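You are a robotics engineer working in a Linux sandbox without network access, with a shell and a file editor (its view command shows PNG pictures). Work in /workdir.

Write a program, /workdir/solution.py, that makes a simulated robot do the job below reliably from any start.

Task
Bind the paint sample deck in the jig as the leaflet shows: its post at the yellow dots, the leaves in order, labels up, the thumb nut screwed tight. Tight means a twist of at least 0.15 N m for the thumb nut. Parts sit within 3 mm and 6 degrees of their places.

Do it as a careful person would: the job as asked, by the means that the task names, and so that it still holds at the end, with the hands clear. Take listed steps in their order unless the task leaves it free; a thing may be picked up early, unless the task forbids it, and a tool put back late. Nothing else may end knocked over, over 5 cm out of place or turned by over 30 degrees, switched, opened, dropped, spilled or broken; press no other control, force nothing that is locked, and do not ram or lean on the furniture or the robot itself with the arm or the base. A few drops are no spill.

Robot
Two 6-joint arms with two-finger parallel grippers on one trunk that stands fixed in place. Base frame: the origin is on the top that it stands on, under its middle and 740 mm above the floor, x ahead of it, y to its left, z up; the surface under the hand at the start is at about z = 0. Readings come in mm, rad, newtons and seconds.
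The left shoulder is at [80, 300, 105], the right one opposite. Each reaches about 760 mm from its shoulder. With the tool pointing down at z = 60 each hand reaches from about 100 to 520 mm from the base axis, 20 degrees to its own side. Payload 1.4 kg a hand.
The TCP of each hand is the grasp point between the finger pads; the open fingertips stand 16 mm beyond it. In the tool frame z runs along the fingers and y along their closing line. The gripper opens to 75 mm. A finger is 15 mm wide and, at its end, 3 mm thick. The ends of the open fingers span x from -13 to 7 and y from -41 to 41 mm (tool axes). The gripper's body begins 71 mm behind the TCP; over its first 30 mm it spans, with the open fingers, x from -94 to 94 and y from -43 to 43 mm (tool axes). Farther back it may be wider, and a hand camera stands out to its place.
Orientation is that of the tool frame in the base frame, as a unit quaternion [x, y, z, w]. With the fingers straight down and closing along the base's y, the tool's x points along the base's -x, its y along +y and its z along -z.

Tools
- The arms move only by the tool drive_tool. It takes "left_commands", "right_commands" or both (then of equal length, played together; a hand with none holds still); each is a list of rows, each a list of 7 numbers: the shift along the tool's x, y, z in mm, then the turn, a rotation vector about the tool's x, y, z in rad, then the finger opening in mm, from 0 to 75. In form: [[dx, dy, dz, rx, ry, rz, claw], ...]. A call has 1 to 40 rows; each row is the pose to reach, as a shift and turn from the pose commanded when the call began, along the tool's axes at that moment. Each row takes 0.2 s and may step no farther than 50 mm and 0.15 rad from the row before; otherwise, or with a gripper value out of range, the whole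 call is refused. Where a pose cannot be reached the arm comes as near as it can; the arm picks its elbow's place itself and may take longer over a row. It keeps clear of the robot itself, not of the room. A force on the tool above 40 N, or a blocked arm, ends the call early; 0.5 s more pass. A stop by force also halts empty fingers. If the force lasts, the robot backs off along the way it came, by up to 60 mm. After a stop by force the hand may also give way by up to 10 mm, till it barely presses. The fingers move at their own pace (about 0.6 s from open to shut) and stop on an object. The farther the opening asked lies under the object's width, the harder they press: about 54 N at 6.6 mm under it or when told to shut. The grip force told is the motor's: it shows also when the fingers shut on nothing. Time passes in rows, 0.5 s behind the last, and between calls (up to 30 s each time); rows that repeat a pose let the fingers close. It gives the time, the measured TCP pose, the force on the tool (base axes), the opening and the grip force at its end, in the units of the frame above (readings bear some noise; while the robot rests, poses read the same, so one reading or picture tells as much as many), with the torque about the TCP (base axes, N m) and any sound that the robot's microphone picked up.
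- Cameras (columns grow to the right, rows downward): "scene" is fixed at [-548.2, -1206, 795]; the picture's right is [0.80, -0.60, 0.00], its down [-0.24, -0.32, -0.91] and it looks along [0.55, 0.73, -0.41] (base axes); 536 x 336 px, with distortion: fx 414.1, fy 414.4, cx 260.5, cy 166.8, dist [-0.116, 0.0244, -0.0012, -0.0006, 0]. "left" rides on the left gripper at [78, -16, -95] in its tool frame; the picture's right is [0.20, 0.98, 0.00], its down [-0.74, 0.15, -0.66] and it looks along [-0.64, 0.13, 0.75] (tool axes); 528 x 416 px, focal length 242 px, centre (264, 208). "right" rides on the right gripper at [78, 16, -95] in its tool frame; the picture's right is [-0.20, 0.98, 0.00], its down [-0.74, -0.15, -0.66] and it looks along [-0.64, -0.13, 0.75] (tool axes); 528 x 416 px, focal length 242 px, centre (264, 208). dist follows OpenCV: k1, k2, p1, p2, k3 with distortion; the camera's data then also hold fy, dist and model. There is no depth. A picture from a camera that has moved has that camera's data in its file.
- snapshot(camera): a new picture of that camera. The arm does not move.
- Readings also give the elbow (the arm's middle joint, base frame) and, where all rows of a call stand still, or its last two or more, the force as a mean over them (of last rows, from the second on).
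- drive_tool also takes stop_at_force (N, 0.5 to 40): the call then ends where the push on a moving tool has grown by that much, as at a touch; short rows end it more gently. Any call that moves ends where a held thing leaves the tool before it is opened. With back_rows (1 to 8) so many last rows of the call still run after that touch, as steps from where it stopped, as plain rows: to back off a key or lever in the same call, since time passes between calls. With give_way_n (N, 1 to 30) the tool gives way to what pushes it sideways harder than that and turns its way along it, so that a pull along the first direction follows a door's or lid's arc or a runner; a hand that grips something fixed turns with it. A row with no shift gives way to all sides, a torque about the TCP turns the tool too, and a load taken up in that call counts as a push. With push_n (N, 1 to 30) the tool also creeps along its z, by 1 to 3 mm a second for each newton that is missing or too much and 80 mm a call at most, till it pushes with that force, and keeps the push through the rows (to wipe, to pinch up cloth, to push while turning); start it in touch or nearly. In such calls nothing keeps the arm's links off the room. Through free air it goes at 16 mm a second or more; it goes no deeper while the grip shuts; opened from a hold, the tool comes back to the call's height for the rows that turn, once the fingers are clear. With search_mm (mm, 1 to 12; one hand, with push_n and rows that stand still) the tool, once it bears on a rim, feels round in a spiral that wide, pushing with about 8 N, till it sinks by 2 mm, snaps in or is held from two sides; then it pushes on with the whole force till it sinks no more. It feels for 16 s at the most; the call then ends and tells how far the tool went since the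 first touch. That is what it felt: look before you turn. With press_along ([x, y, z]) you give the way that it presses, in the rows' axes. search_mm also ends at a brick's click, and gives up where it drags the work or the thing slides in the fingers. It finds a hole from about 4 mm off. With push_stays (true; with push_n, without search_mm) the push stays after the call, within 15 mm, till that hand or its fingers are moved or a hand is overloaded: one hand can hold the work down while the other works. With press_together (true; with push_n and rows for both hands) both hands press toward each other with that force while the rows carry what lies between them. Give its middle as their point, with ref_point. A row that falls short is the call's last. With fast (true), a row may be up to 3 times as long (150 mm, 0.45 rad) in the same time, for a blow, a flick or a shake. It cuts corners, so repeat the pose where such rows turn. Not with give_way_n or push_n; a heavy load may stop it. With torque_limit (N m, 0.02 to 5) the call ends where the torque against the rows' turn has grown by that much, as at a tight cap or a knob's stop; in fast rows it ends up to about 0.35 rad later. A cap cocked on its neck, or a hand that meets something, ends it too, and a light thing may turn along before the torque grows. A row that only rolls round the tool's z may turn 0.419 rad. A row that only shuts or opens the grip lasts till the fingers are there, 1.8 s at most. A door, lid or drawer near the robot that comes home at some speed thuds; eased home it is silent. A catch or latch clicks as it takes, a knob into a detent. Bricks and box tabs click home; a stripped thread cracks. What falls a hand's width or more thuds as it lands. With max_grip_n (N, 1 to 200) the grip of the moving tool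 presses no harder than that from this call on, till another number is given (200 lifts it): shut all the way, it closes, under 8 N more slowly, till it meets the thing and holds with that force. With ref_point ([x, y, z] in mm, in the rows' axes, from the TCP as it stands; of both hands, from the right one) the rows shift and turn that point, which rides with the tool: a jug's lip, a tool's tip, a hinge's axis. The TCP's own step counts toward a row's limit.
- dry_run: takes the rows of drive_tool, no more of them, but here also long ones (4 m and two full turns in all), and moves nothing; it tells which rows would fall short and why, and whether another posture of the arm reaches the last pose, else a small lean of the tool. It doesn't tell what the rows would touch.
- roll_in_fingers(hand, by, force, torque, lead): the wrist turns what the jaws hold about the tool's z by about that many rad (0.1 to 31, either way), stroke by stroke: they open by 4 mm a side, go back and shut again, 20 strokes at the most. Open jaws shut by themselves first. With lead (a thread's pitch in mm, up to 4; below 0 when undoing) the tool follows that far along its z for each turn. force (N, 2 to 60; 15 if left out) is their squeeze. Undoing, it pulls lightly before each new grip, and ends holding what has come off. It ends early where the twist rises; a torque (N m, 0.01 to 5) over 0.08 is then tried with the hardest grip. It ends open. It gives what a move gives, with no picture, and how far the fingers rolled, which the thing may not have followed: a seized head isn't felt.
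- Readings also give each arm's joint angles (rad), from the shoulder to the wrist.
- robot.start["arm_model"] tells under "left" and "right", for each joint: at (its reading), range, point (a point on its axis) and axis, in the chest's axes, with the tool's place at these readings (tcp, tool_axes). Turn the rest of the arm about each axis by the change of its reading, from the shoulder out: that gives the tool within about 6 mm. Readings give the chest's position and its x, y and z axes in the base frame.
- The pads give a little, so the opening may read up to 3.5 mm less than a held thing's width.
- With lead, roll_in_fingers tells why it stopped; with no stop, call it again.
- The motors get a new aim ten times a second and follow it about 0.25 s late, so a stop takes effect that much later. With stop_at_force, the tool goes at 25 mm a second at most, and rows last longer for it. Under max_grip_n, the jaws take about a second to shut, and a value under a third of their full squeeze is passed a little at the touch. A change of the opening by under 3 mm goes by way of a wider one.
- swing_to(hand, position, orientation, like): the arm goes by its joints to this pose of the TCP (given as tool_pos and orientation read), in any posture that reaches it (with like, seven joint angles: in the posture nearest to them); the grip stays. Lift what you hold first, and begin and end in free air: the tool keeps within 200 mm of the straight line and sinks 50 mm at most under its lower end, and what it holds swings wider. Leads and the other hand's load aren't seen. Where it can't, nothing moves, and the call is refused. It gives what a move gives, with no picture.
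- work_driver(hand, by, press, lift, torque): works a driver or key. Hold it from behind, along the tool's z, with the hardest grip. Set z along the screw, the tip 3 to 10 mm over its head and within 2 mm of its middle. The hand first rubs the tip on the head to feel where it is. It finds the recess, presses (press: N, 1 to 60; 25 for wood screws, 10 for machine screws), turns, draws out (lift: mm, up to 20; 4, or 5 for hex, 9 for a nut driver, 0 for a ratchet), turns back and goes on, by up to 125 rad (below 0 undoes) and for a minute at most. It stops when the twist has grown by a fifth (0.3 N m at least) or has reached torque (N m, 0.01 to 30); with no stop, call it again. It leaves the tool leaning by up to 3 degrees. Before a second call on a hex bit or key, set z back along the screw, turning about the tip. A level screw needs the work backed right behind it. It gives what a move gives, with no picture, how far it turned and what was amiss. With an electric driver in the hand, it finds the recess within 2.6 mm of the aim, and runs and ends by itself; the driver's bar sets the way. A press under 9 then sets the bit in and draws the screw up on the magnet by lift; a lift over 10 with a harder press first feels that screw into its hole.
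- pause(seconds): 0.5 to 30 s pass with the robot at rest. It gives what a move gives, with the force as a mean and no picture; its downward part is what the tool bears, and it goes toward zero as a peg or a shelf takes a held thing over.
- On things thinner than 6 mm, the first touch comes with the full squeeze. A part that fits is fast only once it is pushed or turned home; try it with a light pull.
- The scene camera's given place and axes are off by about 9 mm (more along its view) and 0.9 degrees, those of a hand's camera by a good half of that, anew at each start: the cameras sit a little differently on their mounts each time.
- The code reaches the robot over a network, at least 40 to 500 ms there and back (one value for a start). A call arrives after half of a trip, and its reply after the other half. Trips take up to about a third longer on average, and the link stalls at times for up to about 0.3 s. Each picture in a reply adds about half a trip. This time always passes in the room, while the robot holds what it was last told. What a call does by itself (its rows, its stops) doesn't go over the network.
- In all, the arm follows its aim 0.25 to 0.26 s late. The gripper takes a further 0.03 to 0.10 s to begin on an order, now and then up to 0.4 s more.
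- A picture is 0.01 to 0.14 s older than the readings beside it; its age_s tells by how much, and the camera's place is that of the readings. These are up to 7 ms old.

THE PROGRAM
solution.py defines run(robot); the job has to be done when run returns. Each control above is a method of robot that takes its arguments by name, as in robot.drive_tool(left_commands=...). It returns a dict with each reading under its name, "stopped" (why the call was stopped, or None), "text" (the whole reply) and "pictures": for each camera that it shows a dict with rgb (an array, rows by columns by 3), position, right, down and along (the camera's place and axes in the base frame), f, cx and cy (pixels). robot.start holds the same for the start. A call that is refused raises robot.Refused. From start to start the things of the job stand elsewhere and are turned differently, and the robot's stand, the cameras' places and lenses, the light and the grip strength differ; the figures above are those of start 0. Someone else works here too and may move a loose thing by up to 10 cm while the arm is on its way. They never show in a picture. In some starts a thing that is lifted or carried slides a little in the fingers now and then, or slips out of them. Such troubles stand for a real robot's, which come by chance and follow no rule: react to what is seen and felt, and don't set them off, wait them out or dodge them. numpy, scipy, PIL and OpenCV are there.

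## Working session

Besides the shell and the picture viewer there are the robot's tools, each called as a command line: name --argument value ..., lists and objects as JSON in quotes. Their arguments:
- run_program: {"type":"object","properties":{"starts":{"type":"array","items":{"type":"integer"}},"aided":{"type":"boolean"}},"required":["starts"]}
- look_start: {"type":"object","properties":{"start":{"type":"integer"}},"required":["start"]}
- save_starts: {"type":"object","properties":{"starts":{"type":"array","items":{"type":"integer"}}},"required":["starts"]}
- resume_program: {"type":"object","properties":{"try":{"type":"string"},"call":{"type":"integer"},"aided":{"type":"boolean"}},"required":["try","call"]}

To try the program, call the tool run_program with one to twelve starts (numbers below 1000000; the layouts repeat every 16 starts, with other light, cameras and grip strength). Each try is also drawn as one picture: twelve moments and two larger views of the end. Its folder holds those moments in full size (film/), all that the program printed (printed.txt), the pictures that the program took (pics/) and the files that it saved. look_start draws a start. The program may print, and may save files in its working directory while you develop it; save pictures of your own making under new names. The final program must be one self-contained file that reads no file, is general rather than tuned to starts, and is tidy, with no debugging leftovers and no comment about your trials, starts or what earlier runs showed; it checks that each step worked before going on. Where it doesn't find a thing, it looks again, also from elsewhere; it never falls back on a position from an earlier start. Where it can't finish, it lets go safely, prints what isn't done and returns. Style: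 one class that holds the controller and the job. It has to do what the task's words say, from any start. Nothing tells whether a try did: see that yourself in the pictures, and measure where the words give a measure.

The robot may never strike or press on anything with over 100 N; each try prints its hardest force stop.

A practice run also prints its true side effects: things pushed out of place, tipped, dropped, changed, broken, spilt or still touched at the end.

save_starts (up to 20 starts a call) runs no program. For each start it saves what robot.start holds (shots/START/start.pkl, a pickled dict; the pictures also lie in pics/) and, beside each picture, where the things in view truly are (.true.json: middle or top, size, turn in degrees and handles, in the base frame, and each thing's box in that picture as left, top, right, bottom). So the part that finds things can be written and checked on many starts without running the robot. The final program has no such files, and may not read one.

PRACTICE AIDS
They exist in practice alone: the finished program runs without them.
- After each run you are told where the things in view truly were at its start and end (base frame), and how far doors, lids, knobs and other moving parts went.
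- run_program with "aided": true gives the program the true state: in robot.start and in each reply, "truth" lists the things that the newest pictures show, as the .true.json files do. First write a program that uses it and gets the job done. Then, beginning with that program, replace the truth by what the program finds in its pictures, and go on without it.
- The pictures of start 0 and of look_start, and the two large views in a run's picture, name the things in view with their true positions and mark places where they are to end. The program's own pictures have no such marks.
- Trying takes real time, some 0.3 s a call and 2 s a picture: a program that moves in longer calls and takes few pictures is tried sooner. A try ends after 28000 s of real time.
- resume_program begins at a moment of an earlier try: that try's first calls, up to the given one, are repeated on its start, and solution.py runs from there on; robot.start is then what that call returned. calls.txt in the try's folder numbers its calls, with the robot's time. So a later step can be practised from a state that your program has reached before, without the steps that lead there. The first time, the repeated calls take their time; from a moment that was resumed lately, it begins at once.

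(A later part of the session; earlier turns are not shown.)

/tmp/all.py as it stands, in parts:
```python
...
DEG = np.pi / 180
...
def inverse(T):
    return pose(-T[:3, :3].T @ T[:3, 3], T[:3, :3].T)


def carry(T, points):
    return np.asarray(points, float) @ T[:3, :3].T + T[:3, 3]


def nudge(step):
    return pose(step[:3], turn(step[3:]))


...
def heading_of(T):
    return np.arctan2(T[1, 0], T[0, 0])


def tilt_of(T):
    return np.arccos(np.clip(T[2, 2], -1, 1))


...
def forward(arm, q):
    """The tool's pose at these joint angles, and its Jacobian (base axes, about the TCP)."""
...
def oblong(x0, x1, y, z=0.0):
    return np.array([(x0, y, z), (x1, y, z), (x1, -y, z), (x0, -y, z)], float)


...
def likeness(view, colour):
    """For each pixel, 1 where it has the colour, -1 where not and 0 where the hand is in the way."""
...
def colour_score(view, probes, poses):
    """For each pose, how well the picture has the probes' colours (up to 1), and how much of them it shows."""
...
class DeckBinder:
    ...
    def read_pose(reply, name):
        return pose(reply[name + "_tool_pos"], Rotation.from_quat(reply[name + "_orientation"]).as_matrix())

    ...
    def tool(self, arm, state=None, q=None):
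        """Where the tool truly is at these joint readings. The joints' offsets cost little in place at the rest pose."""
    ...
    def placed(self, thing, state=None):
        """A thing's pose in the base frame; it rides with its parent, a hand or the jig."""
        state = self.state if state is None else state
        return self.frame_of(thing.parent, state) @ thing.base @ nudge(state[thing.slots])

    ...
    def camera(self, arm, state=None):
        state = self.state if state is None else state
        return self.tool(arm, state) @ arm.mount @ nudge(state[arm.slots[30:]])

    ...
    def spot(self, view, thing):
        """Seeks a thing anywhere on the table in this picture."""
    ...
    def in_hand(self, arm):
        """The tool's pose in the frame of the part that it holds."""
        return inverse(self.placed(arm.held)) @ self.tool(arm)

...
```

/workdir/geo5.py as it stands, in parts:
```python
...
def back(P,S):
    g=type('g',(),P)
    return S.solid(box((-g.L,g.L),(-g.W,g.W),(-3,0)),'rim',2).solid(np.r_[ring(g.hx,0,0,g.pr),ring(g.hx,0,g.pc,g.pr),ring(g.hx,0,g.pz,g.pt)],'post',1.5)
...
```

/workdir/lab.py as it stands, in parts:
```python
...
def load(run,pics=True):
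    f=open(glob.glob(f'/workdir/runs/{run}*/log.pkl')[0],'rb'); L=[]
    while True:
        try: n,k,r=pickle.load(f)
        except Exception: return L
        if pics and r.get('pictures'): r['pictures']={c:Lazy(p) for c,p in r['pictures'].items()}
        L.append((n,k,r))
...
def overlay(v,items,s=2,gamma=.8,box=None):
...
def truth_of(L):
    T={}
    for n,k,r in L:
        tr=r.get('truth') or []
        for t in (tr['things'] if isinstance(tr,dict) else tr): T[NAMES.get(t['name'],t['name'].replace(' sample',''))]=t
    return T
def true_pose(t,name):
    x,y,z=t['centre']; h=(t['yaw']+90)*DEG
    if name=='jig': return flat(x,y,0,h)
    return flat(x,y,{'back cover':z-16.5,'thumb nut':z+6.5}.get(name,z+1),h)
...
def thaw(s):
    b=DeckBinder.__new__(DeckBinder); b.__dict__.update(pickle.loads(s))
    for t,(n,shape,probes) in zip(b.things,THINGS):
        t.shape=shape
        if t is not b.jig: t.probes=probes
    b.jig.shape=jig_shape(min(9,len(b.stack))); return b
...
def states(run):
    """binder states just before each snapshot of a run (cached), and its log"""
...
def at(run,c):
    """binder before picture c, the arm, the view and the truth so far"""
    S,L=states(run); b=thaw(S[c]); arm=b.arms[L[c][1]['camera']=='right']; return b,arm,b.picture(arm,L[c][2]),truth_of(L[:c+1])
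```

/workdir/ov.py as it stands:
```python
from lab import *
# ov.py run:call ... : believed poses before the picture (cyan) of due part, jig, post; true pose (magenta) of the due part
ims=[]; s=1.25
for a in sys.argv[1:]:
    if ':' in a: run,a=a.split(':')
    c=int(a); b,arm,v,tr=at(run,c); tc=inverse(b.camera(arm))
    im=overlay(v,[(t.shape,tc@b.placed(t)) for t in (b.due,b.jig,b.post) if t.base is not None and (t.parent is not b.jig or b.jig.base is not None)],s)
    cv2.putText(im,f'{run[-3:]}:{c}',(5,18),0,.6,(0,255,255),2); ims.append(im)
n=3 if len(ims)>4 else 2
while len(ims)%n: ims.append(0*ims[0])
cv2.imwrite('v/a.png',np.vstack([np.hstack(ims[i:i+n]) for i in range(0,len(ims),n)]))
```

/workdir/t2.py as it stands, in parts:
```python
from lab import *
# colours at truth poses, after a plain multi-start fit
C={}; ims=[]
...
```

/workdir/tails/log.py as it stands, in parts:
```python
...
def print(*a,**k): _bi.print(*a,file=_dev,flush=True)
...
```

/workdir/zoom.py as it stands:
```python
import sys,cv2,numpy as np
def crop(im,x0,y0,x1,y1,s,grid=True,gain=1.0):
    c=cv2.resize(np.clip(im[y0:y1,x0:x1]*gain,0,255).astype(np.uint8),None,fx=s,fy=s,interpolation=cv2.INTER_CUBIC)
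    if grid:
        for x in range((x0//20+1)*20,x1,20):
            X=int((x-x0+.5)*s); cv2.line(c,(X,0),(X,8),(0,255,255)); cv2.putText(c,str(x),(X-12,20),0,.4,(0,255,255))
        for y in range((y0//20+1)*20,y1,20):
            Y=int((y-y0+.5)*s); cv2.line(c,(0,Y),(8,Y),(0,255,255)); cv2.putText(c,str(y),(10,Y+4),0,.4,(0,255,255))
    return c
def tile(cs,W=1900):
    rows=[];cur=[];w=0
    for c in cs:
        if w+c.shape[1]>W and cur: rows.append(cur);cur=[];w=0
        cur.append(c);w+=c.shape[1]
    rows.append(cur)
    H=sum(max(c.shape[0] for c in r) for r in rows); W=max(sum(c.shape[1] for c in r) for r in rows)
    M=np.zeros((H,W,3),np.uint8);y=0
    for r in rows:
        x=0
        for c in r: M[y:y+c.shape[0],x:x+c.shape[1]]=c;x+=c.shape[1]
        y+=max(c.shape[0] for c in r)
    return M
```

View /workdir/v/a.png

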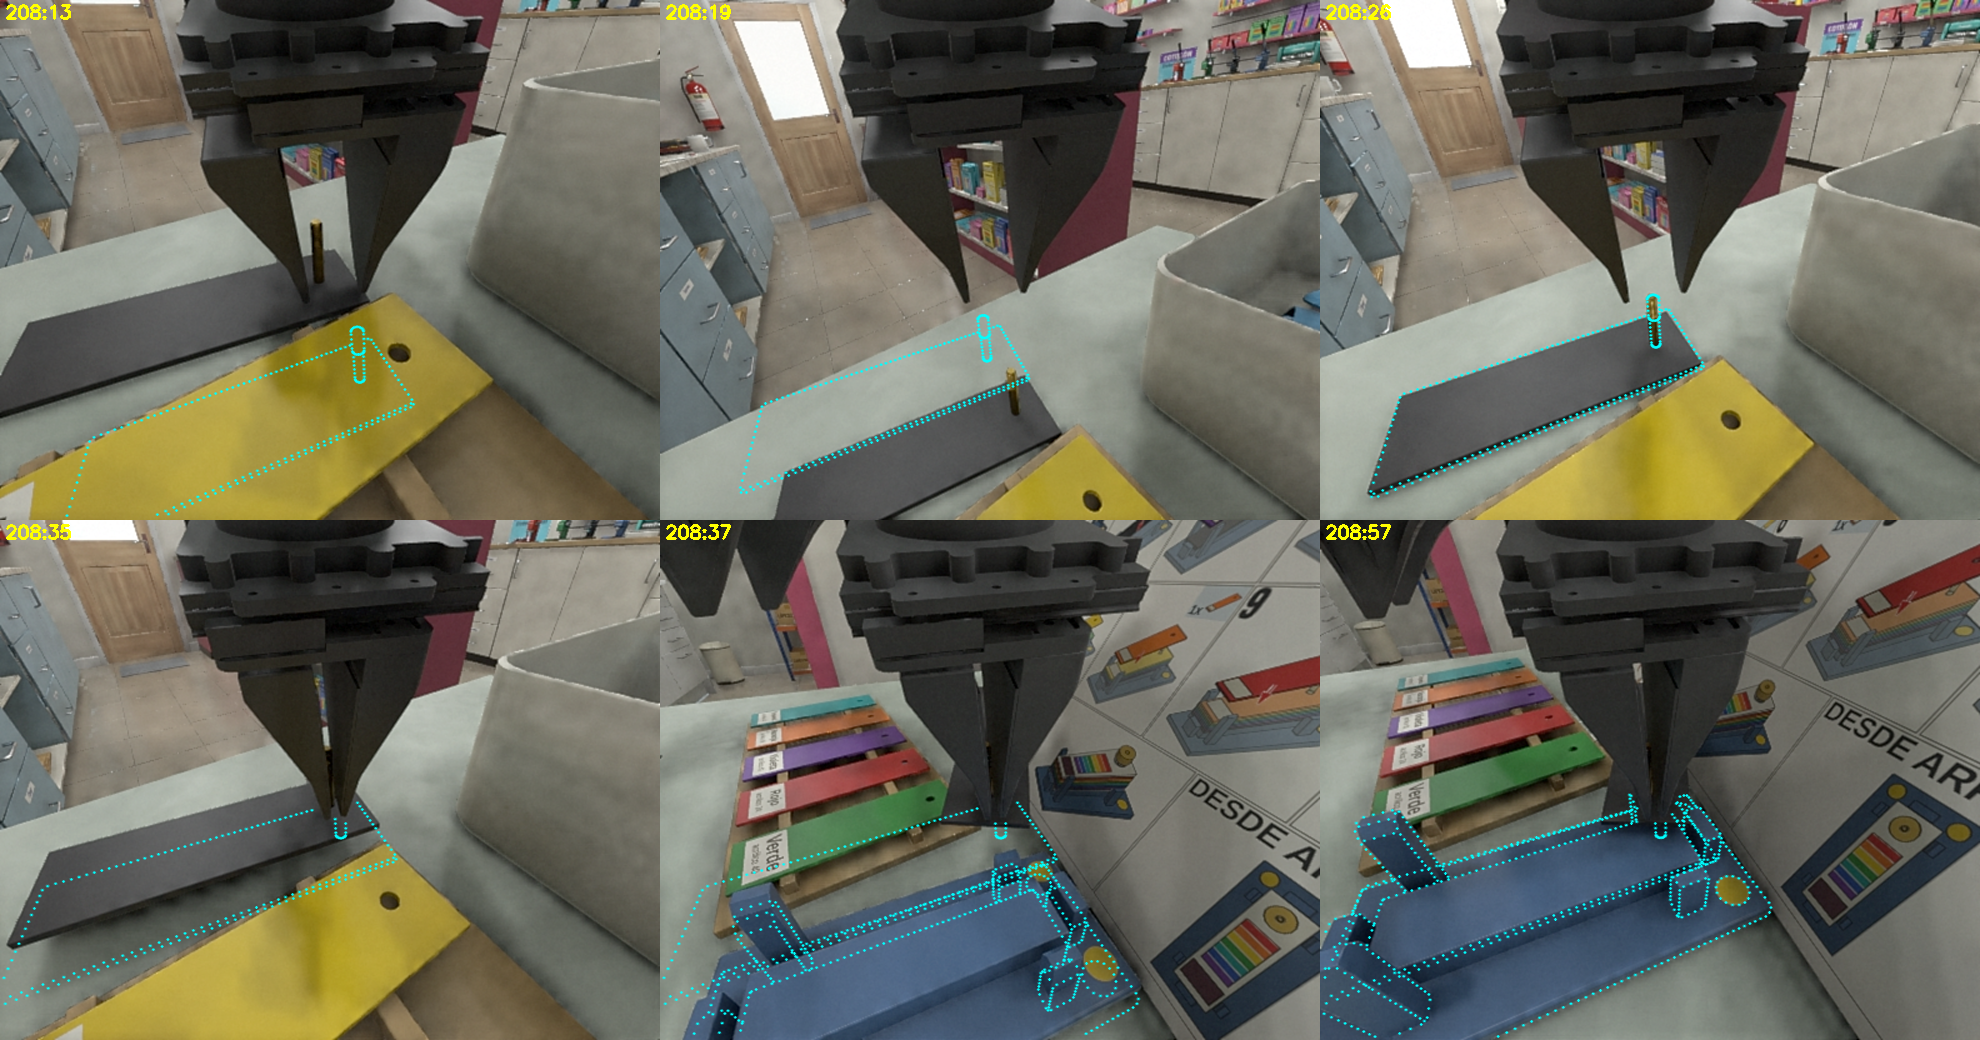

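```bash
cd /workdir; cat /tmp/pre.log; cat > t20.py <<'EOF'
from lab import *
import os
run='022_start208'; S,L=states(run)
tr=truth_of(L); print({k:v for k,v in tr['sample deck leaflet'].items() if k!='box'} if 'sample deck leaflet' in tr else [k for k in tr])
b=thaw(S[35]); arm=b.arms[1]; g=inverse(b.in_hand(arm))
T0=b.tool(arm); k=L[36][1]
for r in k['right_commands'][::2]:
    T=T0@nudge(np.array(r[:6])); P=T@g
    print(T[:3,3].round(), carry(P,oblong(-75,75,23)).round().tolist())
print([ (i,L[i][0],len(L[i][1].get('right_commands',[]))) for i in range(27,38)])
for c in (8,11,13,16,19,21,24,26):
    b=thaw(S[c]); print(c,L[c][1],b.tool(b.arms[1])[:3,3].round(), b.back.base is not None and b.placed(b.back)[:3,3].round(1), (b.arms[1].q/DEG).round())
print(L[14][2]['text'][:700]); print(np.round(L[14][1]['right_commands'][:7],2))
EOF
timeout 100 python3 t20.py
```

```text
{'name': 'sample deck leaflet', 'centre': [531.0, 128.0, 133.0], 'size': [420.0, 193.0, 265.0], 'yaw': -94.0, 'tilt': 0, 'foot_top_z': [0.0, 265.0]}
[ 567. -274.   67.] [[613.0, -150.0, 39.0], [585.0, -298.0, 39.0], [539.0, -289.0, 37.0], [568.0, -142.0, 37.0]]
[ 589. -273.  115.] [[639.0, -150.0, 91.0], [608.0, -297.0, 88.0], [564.0, -288.0, 82.0], [594.0, -141.0, 85.0]]
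[ 573. -233.  113.] [[602.0, -103.0, 90.0], [596.0, -253.0, 87.0], [550.0, -251.0, 81.0], [556.0, -101.0, 84.0]]
[ 545. -200.  116.] [[554.0, -67.0, 92.0], [570.0, -216.0, 90.0], [525.0, -221.0, 84.0], [508.0, -72.0, 87.0]]
[ 508. -172.  120.] [[496.0, -40.0, 96.0], [535.0, -185.0, 94.0], [491.0, -197.0, 89.0], [452.0, -52.0, 91.0]]
[ 462. -152.  125.] [[431.0, -24.0, 101.0], [491.0, -161.0, 98.0], [449.0, -179.0, 93.0], [389.0, -42.0, 96.0]]
[ 412. -141.  130.] [[361.0, -18.0, 106.0], [442.0, -145.0, 104.0], [403.0, -169.0, 98.0], [323.0, -42.0, 100.0]]
[ 359. -137.  136.] [[291.0, -24.0, 111.0], [389.0, -137.0, 109.0], [354.0, -167.0, 104.0], [256.0, -54.0, 105.0]]
[ 310. -142.  139.] [[228.0, -39.0, 114.0], [340.0, -138.0, 113.0], [310.0, -172.0, 108.0], [197.0, -73.0, 110.0]]
[ 327. -116.  138.] [[236.0, -20.0, 113.0], [357.0, -109.0, 112.0], [330.0, -146.0, 107.0], [209.0, -57.0, 107.0]]
[353. -69. 135.] [[249.0, 12.0, 109.0], [381.0, -58.0, 108.0], [360.0, -99.0, 103.0], [228.0, -28.0, 104.0]]
[375. -18. 133.] [[261.0, 49.0, 106.0], [402.0, -2.0, 106.0], [386.0, -45.0, 101.0], [245.0, 6.0, 101.0]]
[388.  35. 131.] [[266.0, 85.0, 104.0], [413.0, 54.0, 106.0], [404.0, 9.0, 100.0], [257.0, 41.0, 98.0]]
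[391.  86. 131.] [[264.0, 119.0, 103.0], [413.0, 108.0, 106.0], [410.0, 63.0, 99.0], [261.0, 73.0, 96.0]]
[389. 110. 131.] [[260.0, 133.0, 102.0], [410.0, 134.0, 106.0], [410.0, 88.0, 100.0], [260.0, 88.0, 96.0]]
[(27, 'drive_tool', 2), (28, 'drive_tool', 2), (29, 'drive_tool', 2), (30, 'drive_tool', 7), (31, 'drive_tool', 3), (32, 'drive_tool', 2), (33, 'drive_tool', 3), (34, 'drive_tool', 4), (35, 'snapshot', 0), (36, 'drive_tool', 30), (37, 'snapshot', 0)]
8 {'camera': 'right'} [ 461. -199.  149.] False [15. 30. 59. 76. 91.  2.]
11 {'camera': 'right'} [ 577. -271.   98.] [ 593.3 -219.3    5.3] [ 4. 47. 43. 66. 98. 22.]
13 {'camera': 'right'} [ 600. -273.   70.] [ 597.4 -219.2    4.8] [ 3. 60. 25. 72. 96. 21.]
16 {'camera': 'right'} [ 594. -260.  110.] False [ 5. 54. 28. 72. 95. 19.]
19 {'camera': 'right'} [ 572. -272.   91.] [ 604.8 -219.6    9.7] [ 4. 46. 46. 65. 98. 23.]
21 {'camera': 'right'} [ 460. -202.  154.] False [14. 29. 59. 76. 91.  3.]
24 {'camera': 'right'} [ 573. -270.   99.] [ 593.7 -219.     5.8] [ 4. 47. 43. 67. 98. 22.]
26 {'camera': 'right'} [ 578. -271.   66.] [ 596.2 -218.7    6.8] [ 4. 50. 46. 63. 98. 23.]
time_s: 22.3
left_tool_pos: [267.3, 251.2, 165.1]
left_orientation: [0.13, 0.991, -0.006, 0.045]
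left_wrist_force: [1.5, 0.3, 0.8]
left_wrist_torque: [0.01, 0.02, 0.03]
left_width: 75.0
left_gripper_force: 0.1
left_joint angles: [0.236, -0.127, 0.0, 1.773, 1.405, 1.569, -0.024]
left_elbow: [47.0, 303.0, 367.0]
right_tool_pos: [596.4, -257.8, 114.7]
right_orientation: [0.131, 0.965, 0.0, 0.227]
right_wrist_force: [6.5, 1.0, 2.1]
right_wrist_torque: [-0.02, 0.0, -0.01]
right_width: 74.6
right_gripper_force: 0.1
right_joint angles: [0.082, 0.967, 0.0, 0.461, 1.265, 1.665, 0.328]
right_elbow: [295.9, -281.1, 255.0]
right joints allow a turn about the tool's z of: [1.745, -2.443]
chest position: 
[[ -8.68   0.46 -31.7   -0.05  -0.13   0.    75.  ]
 [-18.4    2.19 -45.19  -0.03  -0.11   0.02  75.  ]
 [ -8.73  15.9  -61.    -0.05  -0.09  -0.06  75.  ]
 [  4.36  23.47 -69.66  -0.07  -0.07  -0.13  75.  ]
 [ 18.7   29.75 -78.91  -0.08  -0.05  -0.2   75.  ]
 [ 34.51  34.51 -88.64  -0.09  -0.03  -0.26  75.  ]
 [ 51.63  37.68 -98.79  -0.11  -0.01  -0.33  75.  ]]
```

```bash
cd /workdir; cat > t20.py <<'EOF'
from lab import *
run='022_start208'; S,L=states(run)
for c in (9,10,12,18,23,25):
    n,k,r=L[c]; print(c,n,len(k.get('right_commands',[])),np.round(k['right_commands'][-1],2) if 'right_commands' in k else '', r.get('right_tool_pos'),np.round(np.array(r.get('right_joint angles',[0]))/DEG,1),r.get('right_wrist_force'),[l for l in r['text'].split('\n') if not l.startswith(('left_','right_','chest','truth','time'))])
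for c in (11,13,16,19,21,24,26,35):
    b=thaw(S[c]); a=b.arms[1]; print(c,(b.state[a.slots[:12]]/DEG).round(1),b.state[a.slots[24:27]].round(1), (b.tool(a)-forward(a,a.q)[0])[:3,3].round(1), (a.lag/DEG).round(2))
print(a.low/DEG,a.high/DEG)
EOF
timeout 100 python3 t20.py; timeout 100 python3 ov.py 022_start208:8 11 16 24 
```

```text
9 dry_run 2 [-67.93 -99.23 130.99   0.15  -0.15   0.53  75.  ] None [0.] None ['every row is in reach']
10 drive_tool 6 [ -81.47 -101.95   72.55    0.15   -0.18    0.54   25.  ] [577.4, -271.2, 104.2] [ 3.8 47.2  0.  43.5 65.8 97.7 22.3] [-11.7, 0.1, -4.2] ["right joints allow a turn about the tool's z of: [1.571, -2.443]", 'head pan, tilt: [0.323, 1.028]']
12 drive_tool 5 [11.65  1.66 37.91  0.01  0.12 -0.02 25.  ] [600.7, -273.3, 76.1] [ 3.  60.5  0.  24.9 72.6 96.2 21.4] [-5.3, -0.2, -0.7] ["right joints allow a turn about the tool's z of: [1.571, -0.175]", 'head pan, tilt: [0.323, 1.028]']
18 drive_tool 4 [ 16.19 -22.39  -2.29   0.06  -0.01   0.08  25.  ] [573.2, -272.7, 97.9] [ 3.8 46.3  0.  46.3 64.7 98.2 22.5] [11.9, 1.4, 3.8] ["right joints allow a turn about the tool's z of: [1.571, -2.443]", 'head pan, tilt: [0.323, 1.028]', 'stops so far: 1, the hardest at 40 N']
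23 drive_tool 6 [ -79.6  -102.55   78.63    0.17   -0.16    0.54   25.  ] [574.0, -270.2, 103.5] [ 3.9 47.2  0.  43.4 66.7 97.6 22.3] [-2.8, 0.3, -1.6] ["right joints allow a turn about the tool's z of: [1.571, -2.443]", 'head pan, tilt: [0.323, 1.028]', 'stops so far: 1, the hardest at 40 N']
25 drive_tool 4 [10.18 -1.34 34.84  0.02  0.03  0.   25.  ] [578.6, -271.8, 70.0] [ 3.8 49.8  0.  46.1 63.3 98.1 22.8] [-2.3, 0.4, 0.5] ["right joints allow a turn about the tool's z of: [1.571, -2.443]", 'head pan, tilt: [0.323, 1.028]', 'stops so far: 1, the hardest at 40 N']
11 [-0.  -0.1  0.2  4.6  0.2  1.6  0.  -0.  -0.1 -0.2 -0.7  0. ] [-0.6  0.7  1.6] [-0.7  0.4 -6.5] [-0.62  0.4  -0.32  0.23  0.05  0.08]
13 [-0.1 -0.   0.2  4.5  0.3  1.5  0.   0.  -0.2 -0.3 -0.7 -0. ] [-0.6  0.6  1.4] [-0.7  0.4 -5.8] [ -0.33  11.49 -21.13  14.94  -0.5    0.05]
16 [-0.1 -0.   0.2  4.5  0.3  1.5  0.   0.  -0.2 -0.3 -0.7 -0. ] [-0.6  0.6  1.4] [-0.5 -2.3 -7.7] [-0.02  1.35 -1.94  0.73  0.1   0.08]
19 [-0.1 -0.   0.1  4.7  0.3  1.5  0.   0.  -0.2 -0.4 -0.7 -0. ] [-0.6  0.7  1.5] [-1.2  0.4 -6.8] [-0.26 -2.26  2.14 -2.26  0.14  0.12]
21 [-0.1 -0.   0.1  4.7  0.3  1.5  0.   0.  -0.2 -0.4 -0.7 -0. ] [-0.6  0.7  1.5] [-0.3 -5.2 -3.7] [ 0.15 -0.33  0.9  -0.85 -0.56 -0.48]
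24 [-0.1 -0.   0.2  4.5  0.3  1.5  0.   0.2 -0.1 -0.2 -0.7 -0. ] [-0.7  0.7  1.1] [-0.8  0.4 -4.8] [-0.27  0.77 -0.64 -0.1   0.47  0.2 ]
26 [-0.1 -0.   0.2  4.5  0.3  1.4  0.   0.1 -0.2 -0.3 -0.7 -0. ] [-0.6  0.7  1.3] [-1.1  0.5 -4.3] [-0.28  0.65  0.14 -0.75  0.55  0.11]
35 [-0.1 -0.   0.2  4.5  0.3  1.4  0.   0.1 -0.2 -0.3 -0.7 -0. ] [-0.6  0.7  1.3] [-0.1 -0.7 -2.7] [ -0.03  12.23 -27.4   13.97   0.02  -0.  ]
[-148.  -88.    2.  -88.    2. -118.] [173. 118. 175.  88. 178. 118.]
```

View /workdir/v/a.png

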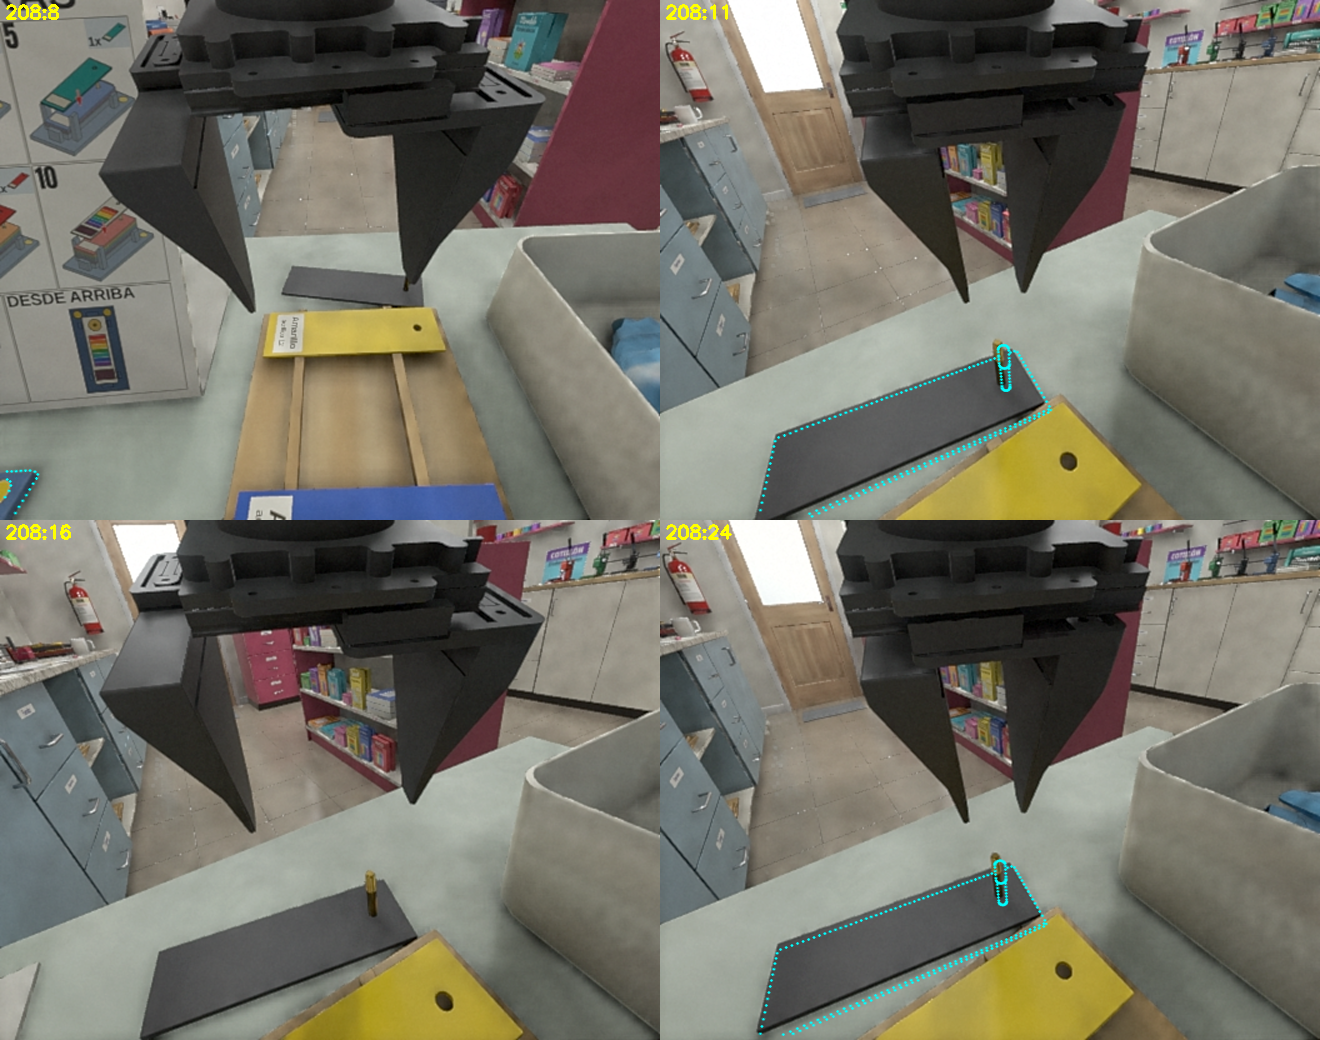

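```bash
cd /workdir; grep -vE "^   at|isn't to be seen\.$" runs/022_start212/dev.txt | sed -n 1,36p | cut -c1-150; echo ...; grep -A60 "^thumb nut" runs/022_start212/dev.txt | grep -v width | cut -c1-150 | sed -n 1,12p;  grep -B12 -A6 "isn't on the post" runs/022_start212/dev.txt | cut -c1-150; ls /tmp/st_*
```

```text
back cover call 0 t 0 cpu 1
  plan left 26 15 [532.93 610.78  19.1 ] 28
Trouble: the back cover isn't where it was.
  plan left 27 20 [531.23 612.52  17.18] 28
Trouble: the back cover isn't where it was.
  plan left 26 20 [528.95 611.44  18.63] 28
Trouble: the back cover isn't where it was.
  dry right hand would fall short: row 2 (row 2: the arm would meet the robot's body; short by 48.0 mm and 0.0 rad; no clear posture reaches the last 
  plan right 8 20 [ 186.21 -322.6    10.32] 2
  grip [ 0.2 -0.6 -0.5  0.  -0.  -0.2] 4.8 in hand [-0.3 -0.2  0.3 -0.3 -0.2 -0.1] 0.94
    240 aside 196/93/88 429/77/94 - [ 1.3 -1.6 55.4] [ 0.1 -0.5 -0.5] [331.0, 49.0, 102.0] -90.0
    242 over 196/90/83 316/81/98 - [-0.7  0.  38.3] [-0.2  0.2 -0.3] [330.0, 51.0, 86.0] -90.0
    244 low 173/87/82 298/83/100 - [-1.3 -1.1  5.1] [-0.7  0.5 -0.1] [329.0, 50.0, 53.0] -90.0
    246 aim 176/90/86 286/85/99 - [0.1 0.3 4.2] [-0.5  0.2 -0.1] [330.0, 51.0, 52.0] -90.0
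        miss [-0.4 -0.2]
    248 sunk 164/92/85 300/83/100 - [-1.1 -1.5 -1.1] [-1.3  1.1 -0.2] [330.0, 50.0, 48.0] -90.0
    251 done 210/85/76 355/81/72 - [-1.1 -0.9  1.5] [-0.4  1.1  0. ] [330.0, 50.0, 47.0] -90.0
purple leaf call 251 t 425 cpu 79
  plan left -12 10 [338.9  310.22  20.84] 0
  grip [ 1.2  0.5  0.8  0.   0.3 -0.2] 45.3 in hand [ 1.5  0.2  2.3  0.2  0.5 -0.4] 0.98
    264 aside 129/99/85 118/86/95 92/82/100 [-0.7 60.8 21.2] [ 0.   0.1 -0.3] [330.0, 111.0, 88.0] -90.0
    266 over 129/96/90 68/100/99 - [0.7 0.7 8.2] [ 0.3  0.1 -0.1] [331.0, 51.0, 76.0] -90.0
    269 aim 129/98/94 68/97/99 - [0.2 0.3 4.7] [ 0.6  0.9 -0.1] [330.0, 50.0, 73.0] -90.0
        miss [-0.   0.5]
    271 sunk 129/93/93 76/89/97 - [-0.7  1.4 -8.9] [2.  2.4 0. ] [329.0, 51.0, 61.0] -90.0
    275 done 148/93/91 234/86/31 74/75/100 [-0.2  0.2  0.5] [ 0.  -0.2  0. ] [329.0, 50.0, 32.0] -90.0
blue leaf call 275 t 457 cpu 81
  plan right -90 10 [ 384.64 -213.28   21.22] 0
  grip [ 0.5 -0.9  0.1  0.2  0.   0. ] 45.3 in hand [ 1.2 -0.2  1.2 -0.3  0.2 -0.4] 1.0
    287 aside 127/97/90 127/85/94 76/86/100 [ -0.9 -61.   21.6] [-0.2  0.2 -0.2] [328.0, -11.0, 89.0] -91.0
    289 over 127/96/94 83/92/98 - [ 0.6 -0.8 10.1] [ 0.1 -0.2  0.1] [331.0, 48.0, 77.0] -90.0
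    298 aim 127/98/92 84/94/97 - [ 0.2 -0.7  5. ] [-0.3  0.5 -0.1] [330.0, 49.0, 73.0] -91.0
        miss [ 0. -1.]
    307 aim 127/94/92 83/92/95 - [-0.5 -1.2  5.2] [-0.6  0.9  0.1] [329.0, 48.0, 73.0] -90.0
        miss [-0.8 -1.5]
    313 aim 127/97/92 82/91/97 - [ 0.1 -0.2  5.5] [-0.4  0.7  0.1] [330.0, 49.0, 73.0] -90.0
...
thumb nut call 493 t 737 cpu 96
  plan right 71 15 [ 246.31 -247.58   21.41] 3
  grip [ 0.6 -0.3 -1.1 -0.3  0.2  0.1] 23.7 in hand [ 0.1  0.1 -0.8  0.7  0.1  0. ] 0.95
    505 aside 41/85/29 269/84/95 30/80/100 [ 1.6 -1.3 23.9] [ 0.1 -0.1] [388.0, 48.0, 96.0] -152.0
    507 over 41/82/22 272/84/95 17/82/100 [ 0.4 -0.8  6.9] [-0.6 -0.3] [387.0, 49.0, 79.0] -152.0
    509 aim 41/92/23 271/82/98 15/80/100 [ 0.4 -0.3  4.7] [-0.7 -0.3] [387.0, 49.0, 76.0] -153.0
        miss [ 0.2 -0.5]
    511 sunk 41/97/29 264/84/91 - [ 0.3 -0.6 -1.8] [-1.5 -0.5] [387.0, 50.0, 70.0] -153.0
    515 done 68/94/75 138/95/72 - [0.1 0.6 6.7] [-1.1 -0.7] [386.0, 49.0, 69.0] 99.0
  tighten left 110.0 -110.0 0
    518 above 68/95/96 286/78/92 - [0.7 0.2 5.9] [-1.4 -0.2] [386.0, 49.0, 69.0] 99.0
    520 stroke 68/97/92 268/79/92 - [0.6 0.  5.7] [-1.2  0.2] [386.0, 49.0, 69.0] 99.0
      width 24.4 twist 0.04 friction 0.06
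    580 stroke 68/98/92 265/81/92 - [ 0.2 -0.5  2.1] [-0.2  0.9] [386.0, 49.0, 65.0] -2.0
      width 23.9 twist 0.02 friction 0.06
    589 stroke 68/95/93 266/77/92 - [ 1.  -0.3  1.3] [-0.2  1. ] [387.0, 49.0, 64.0] 139.0
      width 23.2 twist 0.03 friction 0.06
    599 stroke 68/95/92 265/81/92 - [ 0.3 -0.4  0.8] [-0.3  1. ] [386.0, 49.0, 63.0] -80.0
      width 23.2 twist -0.01 friction 0.08
  #606 STOP drive_tool stopped in row 10 (left hand): the torque grew by the amount asked; the commanded pose is now the measured one
    611 stroke 68/86/90 266/77/85 - [1.1 2.2 1.3] [-0.6  1.5] [387.0, 52.0, 64.0] 73.0
      width 24.6 twist 0.17 friction 0.08
  #616 STOP drive_tool stopped in row 6 (left hand): the torque grew by the amount asked; the commanded pose is now the measured one
    620 stroke 68/80/94 266/81/63 - [1.1 3.9 1.8] [-0.5  2. ] [387.0, 53.0, 65.0] 69.0
Trouble: the thumb nut isn't on the post.
   at 621
  plan left -24 10 [443.59  40.66  26.48] 14
Trouble: the thumb nut isn't where it was.
   at 626
Trouble: the thumb nut isn't to be seen.
   at 646
/tmp/st_022_start208.pkl
/tmp/st_022_start215.pkl
/tmp/st_022_start217.pkl
/tmp/st_022_start219.pkl
```

```bash
cd /workdir; cat > calls.py <<'EOF'
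from lab import *
# calls.py run a b [arm]
L=load(sys.argv[1],False); nm=sys.argv[4] if len(sys.argv)>4 else 'left'
for c in range(int(sys.argv[2]),int(sys.argv[3])+1):
    n,k,r=L[c]
    if nm+'_tool_pos' not in r: print(c,n,r.get('refused','')); continue
    rows=k.get(nm+'_commands',[]); T=DeckBinder.read_pose(r,nm)
    print(c,n[:5],len(rows),np.round(rows[-1],2) if rows else '',r[nm+'_tool_pos'],'h%.1f t%.1f'%(heading_of(T)/DEG%360-180,180-tilt_of(T)/DEG),'F',r[nm+'_wrist_force'],'M',r[nm+'_wrist_torque'][2],'w',r[nm+'_width'],(r['stopped'] or '')[:40])
EOF
timeout 100 python3 calls.py 022_start212 599 621; grep -B8 -A12 "STOP.*torque" runs/022_start208/dev.txt | tail -14 | cut -c1-150; timeout 100 python3 calls.py 022_start214 432 449; cat /tmp/pre.log
```

```text
599 snapshot 
600 drive 2 [-3.35 -1.53  0.75 -0.   -0.   -0.01 41.  ] [384.5, 38.7, 76.8] h70.6 t4.4 F [1.3, -1.7, -1.6] M -0.07 w 41.2 
601 drive 2 [ 0.13 -0.89 -0.48  0.01 -0.    0.01 41.  ] [384.9, 38.2, 77.2] h70.5 t4.5 F [5.4, -4.4, 2.1] M -0.02 w 41.2 
602 drive 2 [ 0.36  0.63 -0.15 -0.   -0.    0.   41.  ] [384.7, 38.0, 77.7] h70.5 t4.6 F [3.0, -2.9, 0.5] M 0.0 w 41.2 
603 drive 3 [0. 0. 0. 0. 0. 0. 0.] [385.9, 37.6, 77.6] h70.5 t4.7 F [2.0, -1.8, 0.7] M 0.01 w 23.2 
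604 drive 2 [-0.8  -0.29  4.33 -0.01  0.01  0.18  0.  ] [385.5, 39.8, 76.9] h60.8 t4.8 F [-1.3, 0.2, 0.8] M 0.07 w 23.2 
605 drive 17 [ 4.79 -3.61 -3.18  0.02 -0.01  2.31  0.  ] [388.4, 34.4, 78.2] h-70.5 t4.6 F [0.8, -0.1, 1.3] M 0.12 w 23.2 
606 drive 10 [-0.1  -0.63 -4.02 -0.   -0.01  1.35  0.  ] [388.4, 33.1, 82.0] h-145.0 t5.2 F [0.7, -0.6, 0.3] M 0.04 w 23.2 stopped in row 10 (left hand): the torqu
607 swing 0  [388.4, 33.2, 82.1] h-144.6 t5.3 F [-0.6, -0.5, -0.5] M 0.14 w 23.2 
608 drive 3 [ 0.  0.  0.  0.  0.  0. 41.] [388.5, 33.3, 82.2] h-144.6 t5.3 F [1.4, 0.2, 0.9] M 0.04 w 41.4 
609 drive 18 [ 0.71 -4.69  1.83  0.    0.02 -2.38 41.  ] [385.5, 35.8, 74.8] h-9.6 t4.0 F [2.6, -2.8, 0.3] M -0.07 w 41.4 
610 drive 10 [ 3.86 -1.31 -1.82 -0.   -0.   -1.38 41.  ] [383.3, 36.9, 78.2] h69.9 t4.3 F [6.1, -4.4, 1.7] M -0.07 w 41.4 
611 snapshot 
612 drive 2 [-3.29 -1.65 -0.02 -0.   -0.   -0.01 41.  ] [383.7, 38.2, 78.0] h70.3 t4.4 F [0.7, -0.2, 0.5] M -0.07 w 41.4 
613 drive 2 [ 0.17 -1.07 -0.58  0.01  0.    0.01 41.  ] [385.4, 38.3, 78.0] h70.4 t4.4 F [2.6, -3.5, 0.3] M -0.02 w 41.4 
614 drive 3 [0. 0. 0. 0. 0. 0. 0.] [385.6, 38.3, 78.2] h70.6 t4.5 F [1.9, -2.4, 0.8] M 0.01 w 24.8 
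615 drive 2 [-0.9   0.38  4.54 -0.02 -0.    0.18  0.  ] [385.5, 39.3, 77.5] h62.8 t4.5 F [-3.8, 2.0, -0.1] M 0.25 w 24.6 
616 drive 17 [ 5.28 -3.6  -3.23  0.02 -0.01  2.3   0.  ] [388.4, 41.1, 75.8] h36.0 t4.2 F [5.8, -3.1, 3.6] M -0.15 w 23.0 stopped in row 6 (left hand): the torque
617 swing 0  [388.3, 41.4, 75.5] h35.9 t4.2 F [0.1, 1.1, -0.2] M 0.0 w 23.0 
618 drive 3 [ 0.  0.  0.  0.  0.  0. 41.] [388.2, 41.4, 75.5] h35.9 t4.1 F [-0.5, 1.1, -0.3] M -0.01 w 40.9 
619 drive 5 [ 6.27  0.04 -6.03  0.02  0.01 -0.6  41.  ] [384.1, 38.3, 77.7] h70.2 t4.3 F [0.9, -0.1, 0.0] M -0.04 w 40.9 
620 snapshot 
621 drive 6 [ -3.09  -5.44 -41.54  -0.01  -0.    -0.01  41.  ] [384.8, 40.0, 120.4] h70.3 t4.3 F [-2.9, 1.9, -2.4] M -0.02 w 40.9 
    709 stroke 68/97/88 267/72/92 - [ 0.5 -1.5  2.4] [-1.  -0.7] [387.0, 49.0, 65.0] -99.0
      width 24.5 twist -0.07 friction 0.1
    717 stroke 68/95/89 260/72/89 - [ 0.7 -1.5  2. ] [-1.  -0.7] [388.0, 50.0, 65.0] 42.0
      width 24.0 twist -0.06 friction 0.1
    727 stroke 68/95/92 267/73/87 - [ 0.8 -1.2  1.5] [-1.2 -0.7] [388.0, 50.0, 64.0] -177.0
      width 23.3 twist -0.05 friction 0.1
    736 stroke 68/88/93 267/74/90 - [ 0.8 -1.6  0.7] [-1.3 -0.6] [388.0, 49.0, 63.0] -36.0
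      width 23.2 twist -0.03 friction 0.1
  #739 STOP drive_tool stopped in row 16 (left hand): the torque grew by the amount asked; the commanded pose is now the measured one
    743 stroke 68/85/93 267/77/92 - [-0.  -0.9  0.6] [-1.4 -0.6] [387.0, 50.0, 63.0] -164.0
      width 24.2 twist 0.4 friction 0.1
    751 tight 68/83/84 277/69/95 - [ 0.1 -1.3  0.5] [-1.4 -0.6] [387.0, 49.0, 63.0] -171.0
The deck is bound and the thumb nut is tight.
END call 752 t 1235 cpu 63
432 drive 11 [ 1.18  0.77 -2.11  0.   -0.   -1.5  41.  ] [383.1, 43.8, 77.8] h73.1 t2.2 F [3.7, -2.8, 2.6] M -0.04 w 40.8 
433 snapshot 
434 drive 2 [-2.57 -1.16  1.7  -0.01  0.   -0.   41.  ] [384.1, 45.1, 77.0] h73.6 t2.2 F [2.2, -2.1, 0.7] M -0.01 w 40.8 
435 drive 2 [-0.48 -0.92 -0.86  0.01 -0.01  0.   41.  ] [385.2, 45.2, 76.8] h73.7 t2.3 F [3.6, -2.8, 1.0] M -0.05 w 40.8 
436 drive 3 [0. 0. 0. 0. 0. 0. 0.] [386.5, 45.0, 76.9] h73.7 t2.4 F [-0.6, 0.0, -0.2] M 0.04 w 24.4 
437 drive 2 [-0.32  0.51  3.99 -0.01  0.01  0.18  0.  ] [385.9, 45.8, 75.9] h64.1 t2.4 F [-5.9, 1.6, 0.1] M 0.14 w 24.4 
438 drive 17 [ 6.52  1.67  0.76  0.01 -0.01  2.31  0.  ] [382.9, 43.2, 73.5] h-62.0 t2.7 F [-4.9, 4.2, 0.0] M -0.19 w 24.4 stopped in row 17 (left hand): the torqu
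439 swing 0  [383.4, 43.2, 73.7] h-62.2 t2.7 F [2.3, -0.9, 0.1] M 0.05 w 24.4 
440 drive 3 [ 0.  0.  0.  0.  0.  0. 41.] [383.4, 43.4, 73.7] h-62.2 t2.7 F [-0.2, 0.0, -0.1] M -0.02 w 41.2 
441 drive 17 [-0.14  0.84 -6.38  0.   -0.   -2.37 41.  ] [383.1, 44.0, 76.3] h73.1 t2.3 F [4.4, -2.5, 1.6] M -0.05 w 41.2 
442 snapshot 
443 drive 2 [-2.17 -1.38  0.03  0.   -0.   -0.   41.  ] [384.3, 45.1, 76.4] h73.5 t2.4 F [3.8, -1.8, 0.0] M -0.04 w 41.2 
444 drive 3 [0. 0. 0. 0. 0. 0. 0.] [385.7, 44.2, 76.4] h73.6 t2.7 F [-0.6, 0.2, -0.2] M 0.02 w 24.2 
445 drive 2 [-0.27 -0.01  3.5  -0.01  0.    0.18  0.  ] [385.9, 43.7, 76.1] h66.9 t2.6 F [-1.9, -2.0, -0.3] M 0.63 w 24.2 
446 drive 3 [ 0.  0.  0.  0.  0.  0. 41.] [384.4, 44.7, 76.1] h64.0 t2.7 F [-3.6, 1.1, -1.4] M 0.05 w 41.2 
447 drive 6 [  1.74   0.22 -43.95  -0.     0.    -0.    41.  ] [383.4, 45.7, 118.3] h64.0 t2.5 F [-4.3, 1.2, -3.1] M 0.03 w 41.2 
448 snapshot 
449 drive 13 [-167.72  235.74  -18.84   -0.01   -0.03    1.09   41.  ] [249.7, 299.1, 127.9] h1.3 t1.9 F [3.3, -1.9, 1.2] M 0.11 w 41.2 
```

```bash
cd /workdir; grep -h -A1 "sunk" runs/022_*/dev.txt | grep -B1 done | head -0; for s in 208 212 214 215 217; do awk '/^purple/{exit} /done/{print}' runs/022_start$s/dev.txt | cut -c1-130; done; cat > sp.py <<'EOF'
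from lab import *
# sp.py run name calls...: what spot() does with a thing in these pictures
run,name=sys.argv[1:3]; ims=[]
for c in map(int,sys.argv[3:]):
    b,arm,v,tr=at(run,c); t=next(t for t in b.things if t.name.startswith(name)); tr=truth_of(states(run)[1][:c+1]); tc=inverse(b.camera(arm))
    ff=b.fit_thing; out=[]
    def spy(view,thing,start,spread,coarse,reach=5):
        f=ff(view,thing,start,spread,coarse,reach); out.append(((inverse(tc)@start)[:2,3].round(),f and ((inverse(tc)@f.pose)[:3,3].round(),len(f.index),round(f.quality,2),round(f.colour,2),round(f.shown,2)))); return f
    b.fit_thing=spy; t.base=None; ok=b.spot(v,t); print(c,ok,ok and b.placed(t)[:3,3].round(),out)
    T=tc@true_pose(tr[t.name],t.name) if t.name in tr else None
    im=overlay(v,[(t.shape,tc@b.placed(t))] if ok else [],1)
    lk=(likeness(v.past_load,t.probes[0][0])[::-1,::-1,None]*127+128).astype(np.uint8).repeat(3,2)
    if T is not None: print('   at truth',[np.round(colour_score(v.past_load,[p],T[None]),2).ravel() for p in t.probes])
    ims.append(np.vstack([im,lk]))
cv2.imwrite('v/a.png',np.hstack(ims))
EOF
timeout 100 python3 - <<'EOF'
from lab import *
for run in ('022_start215',):
    S,L=states(run); print([(c,L[c][1]['camera'][0],thaw(S[c]).tool(thaw(S[c]).arms[L[c][1]['camera']=='right'])[:2,3].round().tolist()) for c in S if c<14 or 245<c<262])
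EOF
ls /tmp/st*; cat /tmp/pre.log
```

```text
    202 done - 320/80/65 - [ 0.2 -0.1  2.3] [-0.8  0.5 -0.5] [403.0, 133.0, 40.0] 167.0
    316 done 127/87/76 189/88/97 - [ 0.1 -0.4  0.6] [ 0.  -0.4 -0.3] [331.0, 50.0, 46.0] -90.0
    251 done 210/85/76 355/81/72 - [-1.1 -0.9  1.5] [-0.4  1.1  0. ] [330.0, 50.0, 47.0] -90.0
    33 done 213/77/91 328/85/62 - [-0.4 -0.2  0.1] [-0.4  0.1  0.1] [330.0, 50.0, 46.0] -90.0
    42 done 228/81/68 425/90/88 - [-0.4  0.8 -0.9] [0.  0.4 0.7] [279.0, 50.0, 46.0] -90.0
    43 done 188/86/91 283/89/58 - [ 0.2 -0.2  0.7] [-0.2 -0.3  0.3] [330.0, 50.0, 46.0] -90.0
[(2, 'l', [269.0, 251.0]), (4, 'r', [331.0, -190.0]), (6, 'r', [190.0, -221.0]), (8, 'r', [458.0, -197.0]), (10, 'r', [182.0, -190.0]), (248, 'l', [171.0, 151.0]), (250, 'l', [269.0, 250.0]), (252, 'r', [330.0, -191.0]), (254, 'r', [191.0, -220.0]), (256, 'r', [458.0, -198.0]), (258, 'r', [182.0, -191.0]), (260, 'r', [250.0, -60.0])]
/tmp/st_022_start208.pkl
/tmp/st_022_start212.pkl
/tmp/st_022_start215.pkl
/tmp/st_022_start217.pkl
/tmp/st_022_start219.pkl
```

```bash
cd /workdir; timeout 200 python3 sp.py 022_start215 washer 6 254 258 260; cp v/a.png v/b.png; timeout 200 python3 sp.py 022_start212 back 2 4 6 8 10 12 14 | cut -c1-600
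```

```text
6 False False [(array([ 115., -175.]), None), (array([ 194., -190.]), (array([ 191., -190.,   24.]), 64, np.float64(0.88), np.float32(0.55), np.float32(1.0))), (array([138., -54.]), None)]
   at truth [array([0.07, 0.55], dtype=float32), array([0.45, 0.45], dtype=float32)]
254 False False [(array([ 195., -187.]), (array([ 193., -190.,   22.]), 61, np.float64(0.85), np.float32(0.47), np.float32(1.0))), (array([ 111., -360.]), None), (array([ 174., -356.]), None)]
   at truth [array([0.17, 0.55], dtype=float32), array([0.45, 0.45], dtype=float32)]
258 False False [(array([ 197., -186.]), (array([ 195., -189.,   22.]), 64, np.float64(0.75), np.float32(0.5), np.float32(1.0))), (array([  90., -216.]), None), (array([  46., -216.]), None)]
   at truth [array([0.09, 0.55], dtype=float32), array([0.45, 0.45], dtype=float32)]
260 False False [(array([342.,  -6.]), None), (array([297.,  -7.]), None), (array([312.,  -8.]), None)]
   at truth [array([0., 0.], dtype=float32), array([0., 0.], dtype=float32)]
2 False False []
   at truth [array([0., 0.], dtype=float32), array([0., 0.], dtype=float32), array([0., 0.], dtype=float32)]
4 False False []
   at truth [array([0., 0.], dtype=float32), array([0., 0.], dtype=float32), array([0., 0.], dtype=float32)]
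6 False False [(array([ 185., -318.]), None), (array([ 185., -318.]), (array([ 189., -323.,    5.]), 251, np.float64(0.89), np.float32(0.44), np.float32(1.0))), (array([ 185., -261.]), None), (array([ 185., -261.]), None), (array([  96., -348.]), None), (array([  96., -348.]), None)]
   at truth [array([0.41, 0.45], dtype=float32), array([0.06, 0.4 ], dtype=float32), array([-0.13,  0.15], dtype=float32)]
8 False False [(array([691.,  58.]), None), (array([691.,  58.]), None)]
   at truth [array([0., 0.], dtype=float32), array([0., 0.], dtype=float32), array([0., 0.], dtype=float32)]
10 False False [(array([  36., -241.]), None), (array([  36., -241.]), None), (array([  -1., -247.]), None), (array([  -1., -247.]), None), (array([ 17., -39.]), None), (array([ 17., -39.]), None)]
   at truth [array([0.1, 0.1], dtype=float32), array([0.09, 0.12], dtype=float32), array([0., 0.], dtype=float32)]
12 False False []
   at truth [array([0., 0.], dtype=float32), array([0., 0.], dtype=float32), array([0., 0.], dtype=float32)]Traceback (most recent call last):
  File "/workdir/sp.py", line 5, in <module>
    b,arm,v,tr=at(run,c); t=next(t for t in b.things if t.name.startswith(name)); tr=truth_of(states(run)[1][:c+1]); tc=inverse(b.camera(arm))
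               ~~^^^^^^^
  File "/workdir/lab.py", line 113, in at
    S,L=states(run); b=thaw(S[c]); arm=b.arms[L[c][1]['camera']=='right']; return b,arm,b.picture(arm,L[c][2]),truth_of(L[:c+1])
                            ~^^^
KeyError: 14
```

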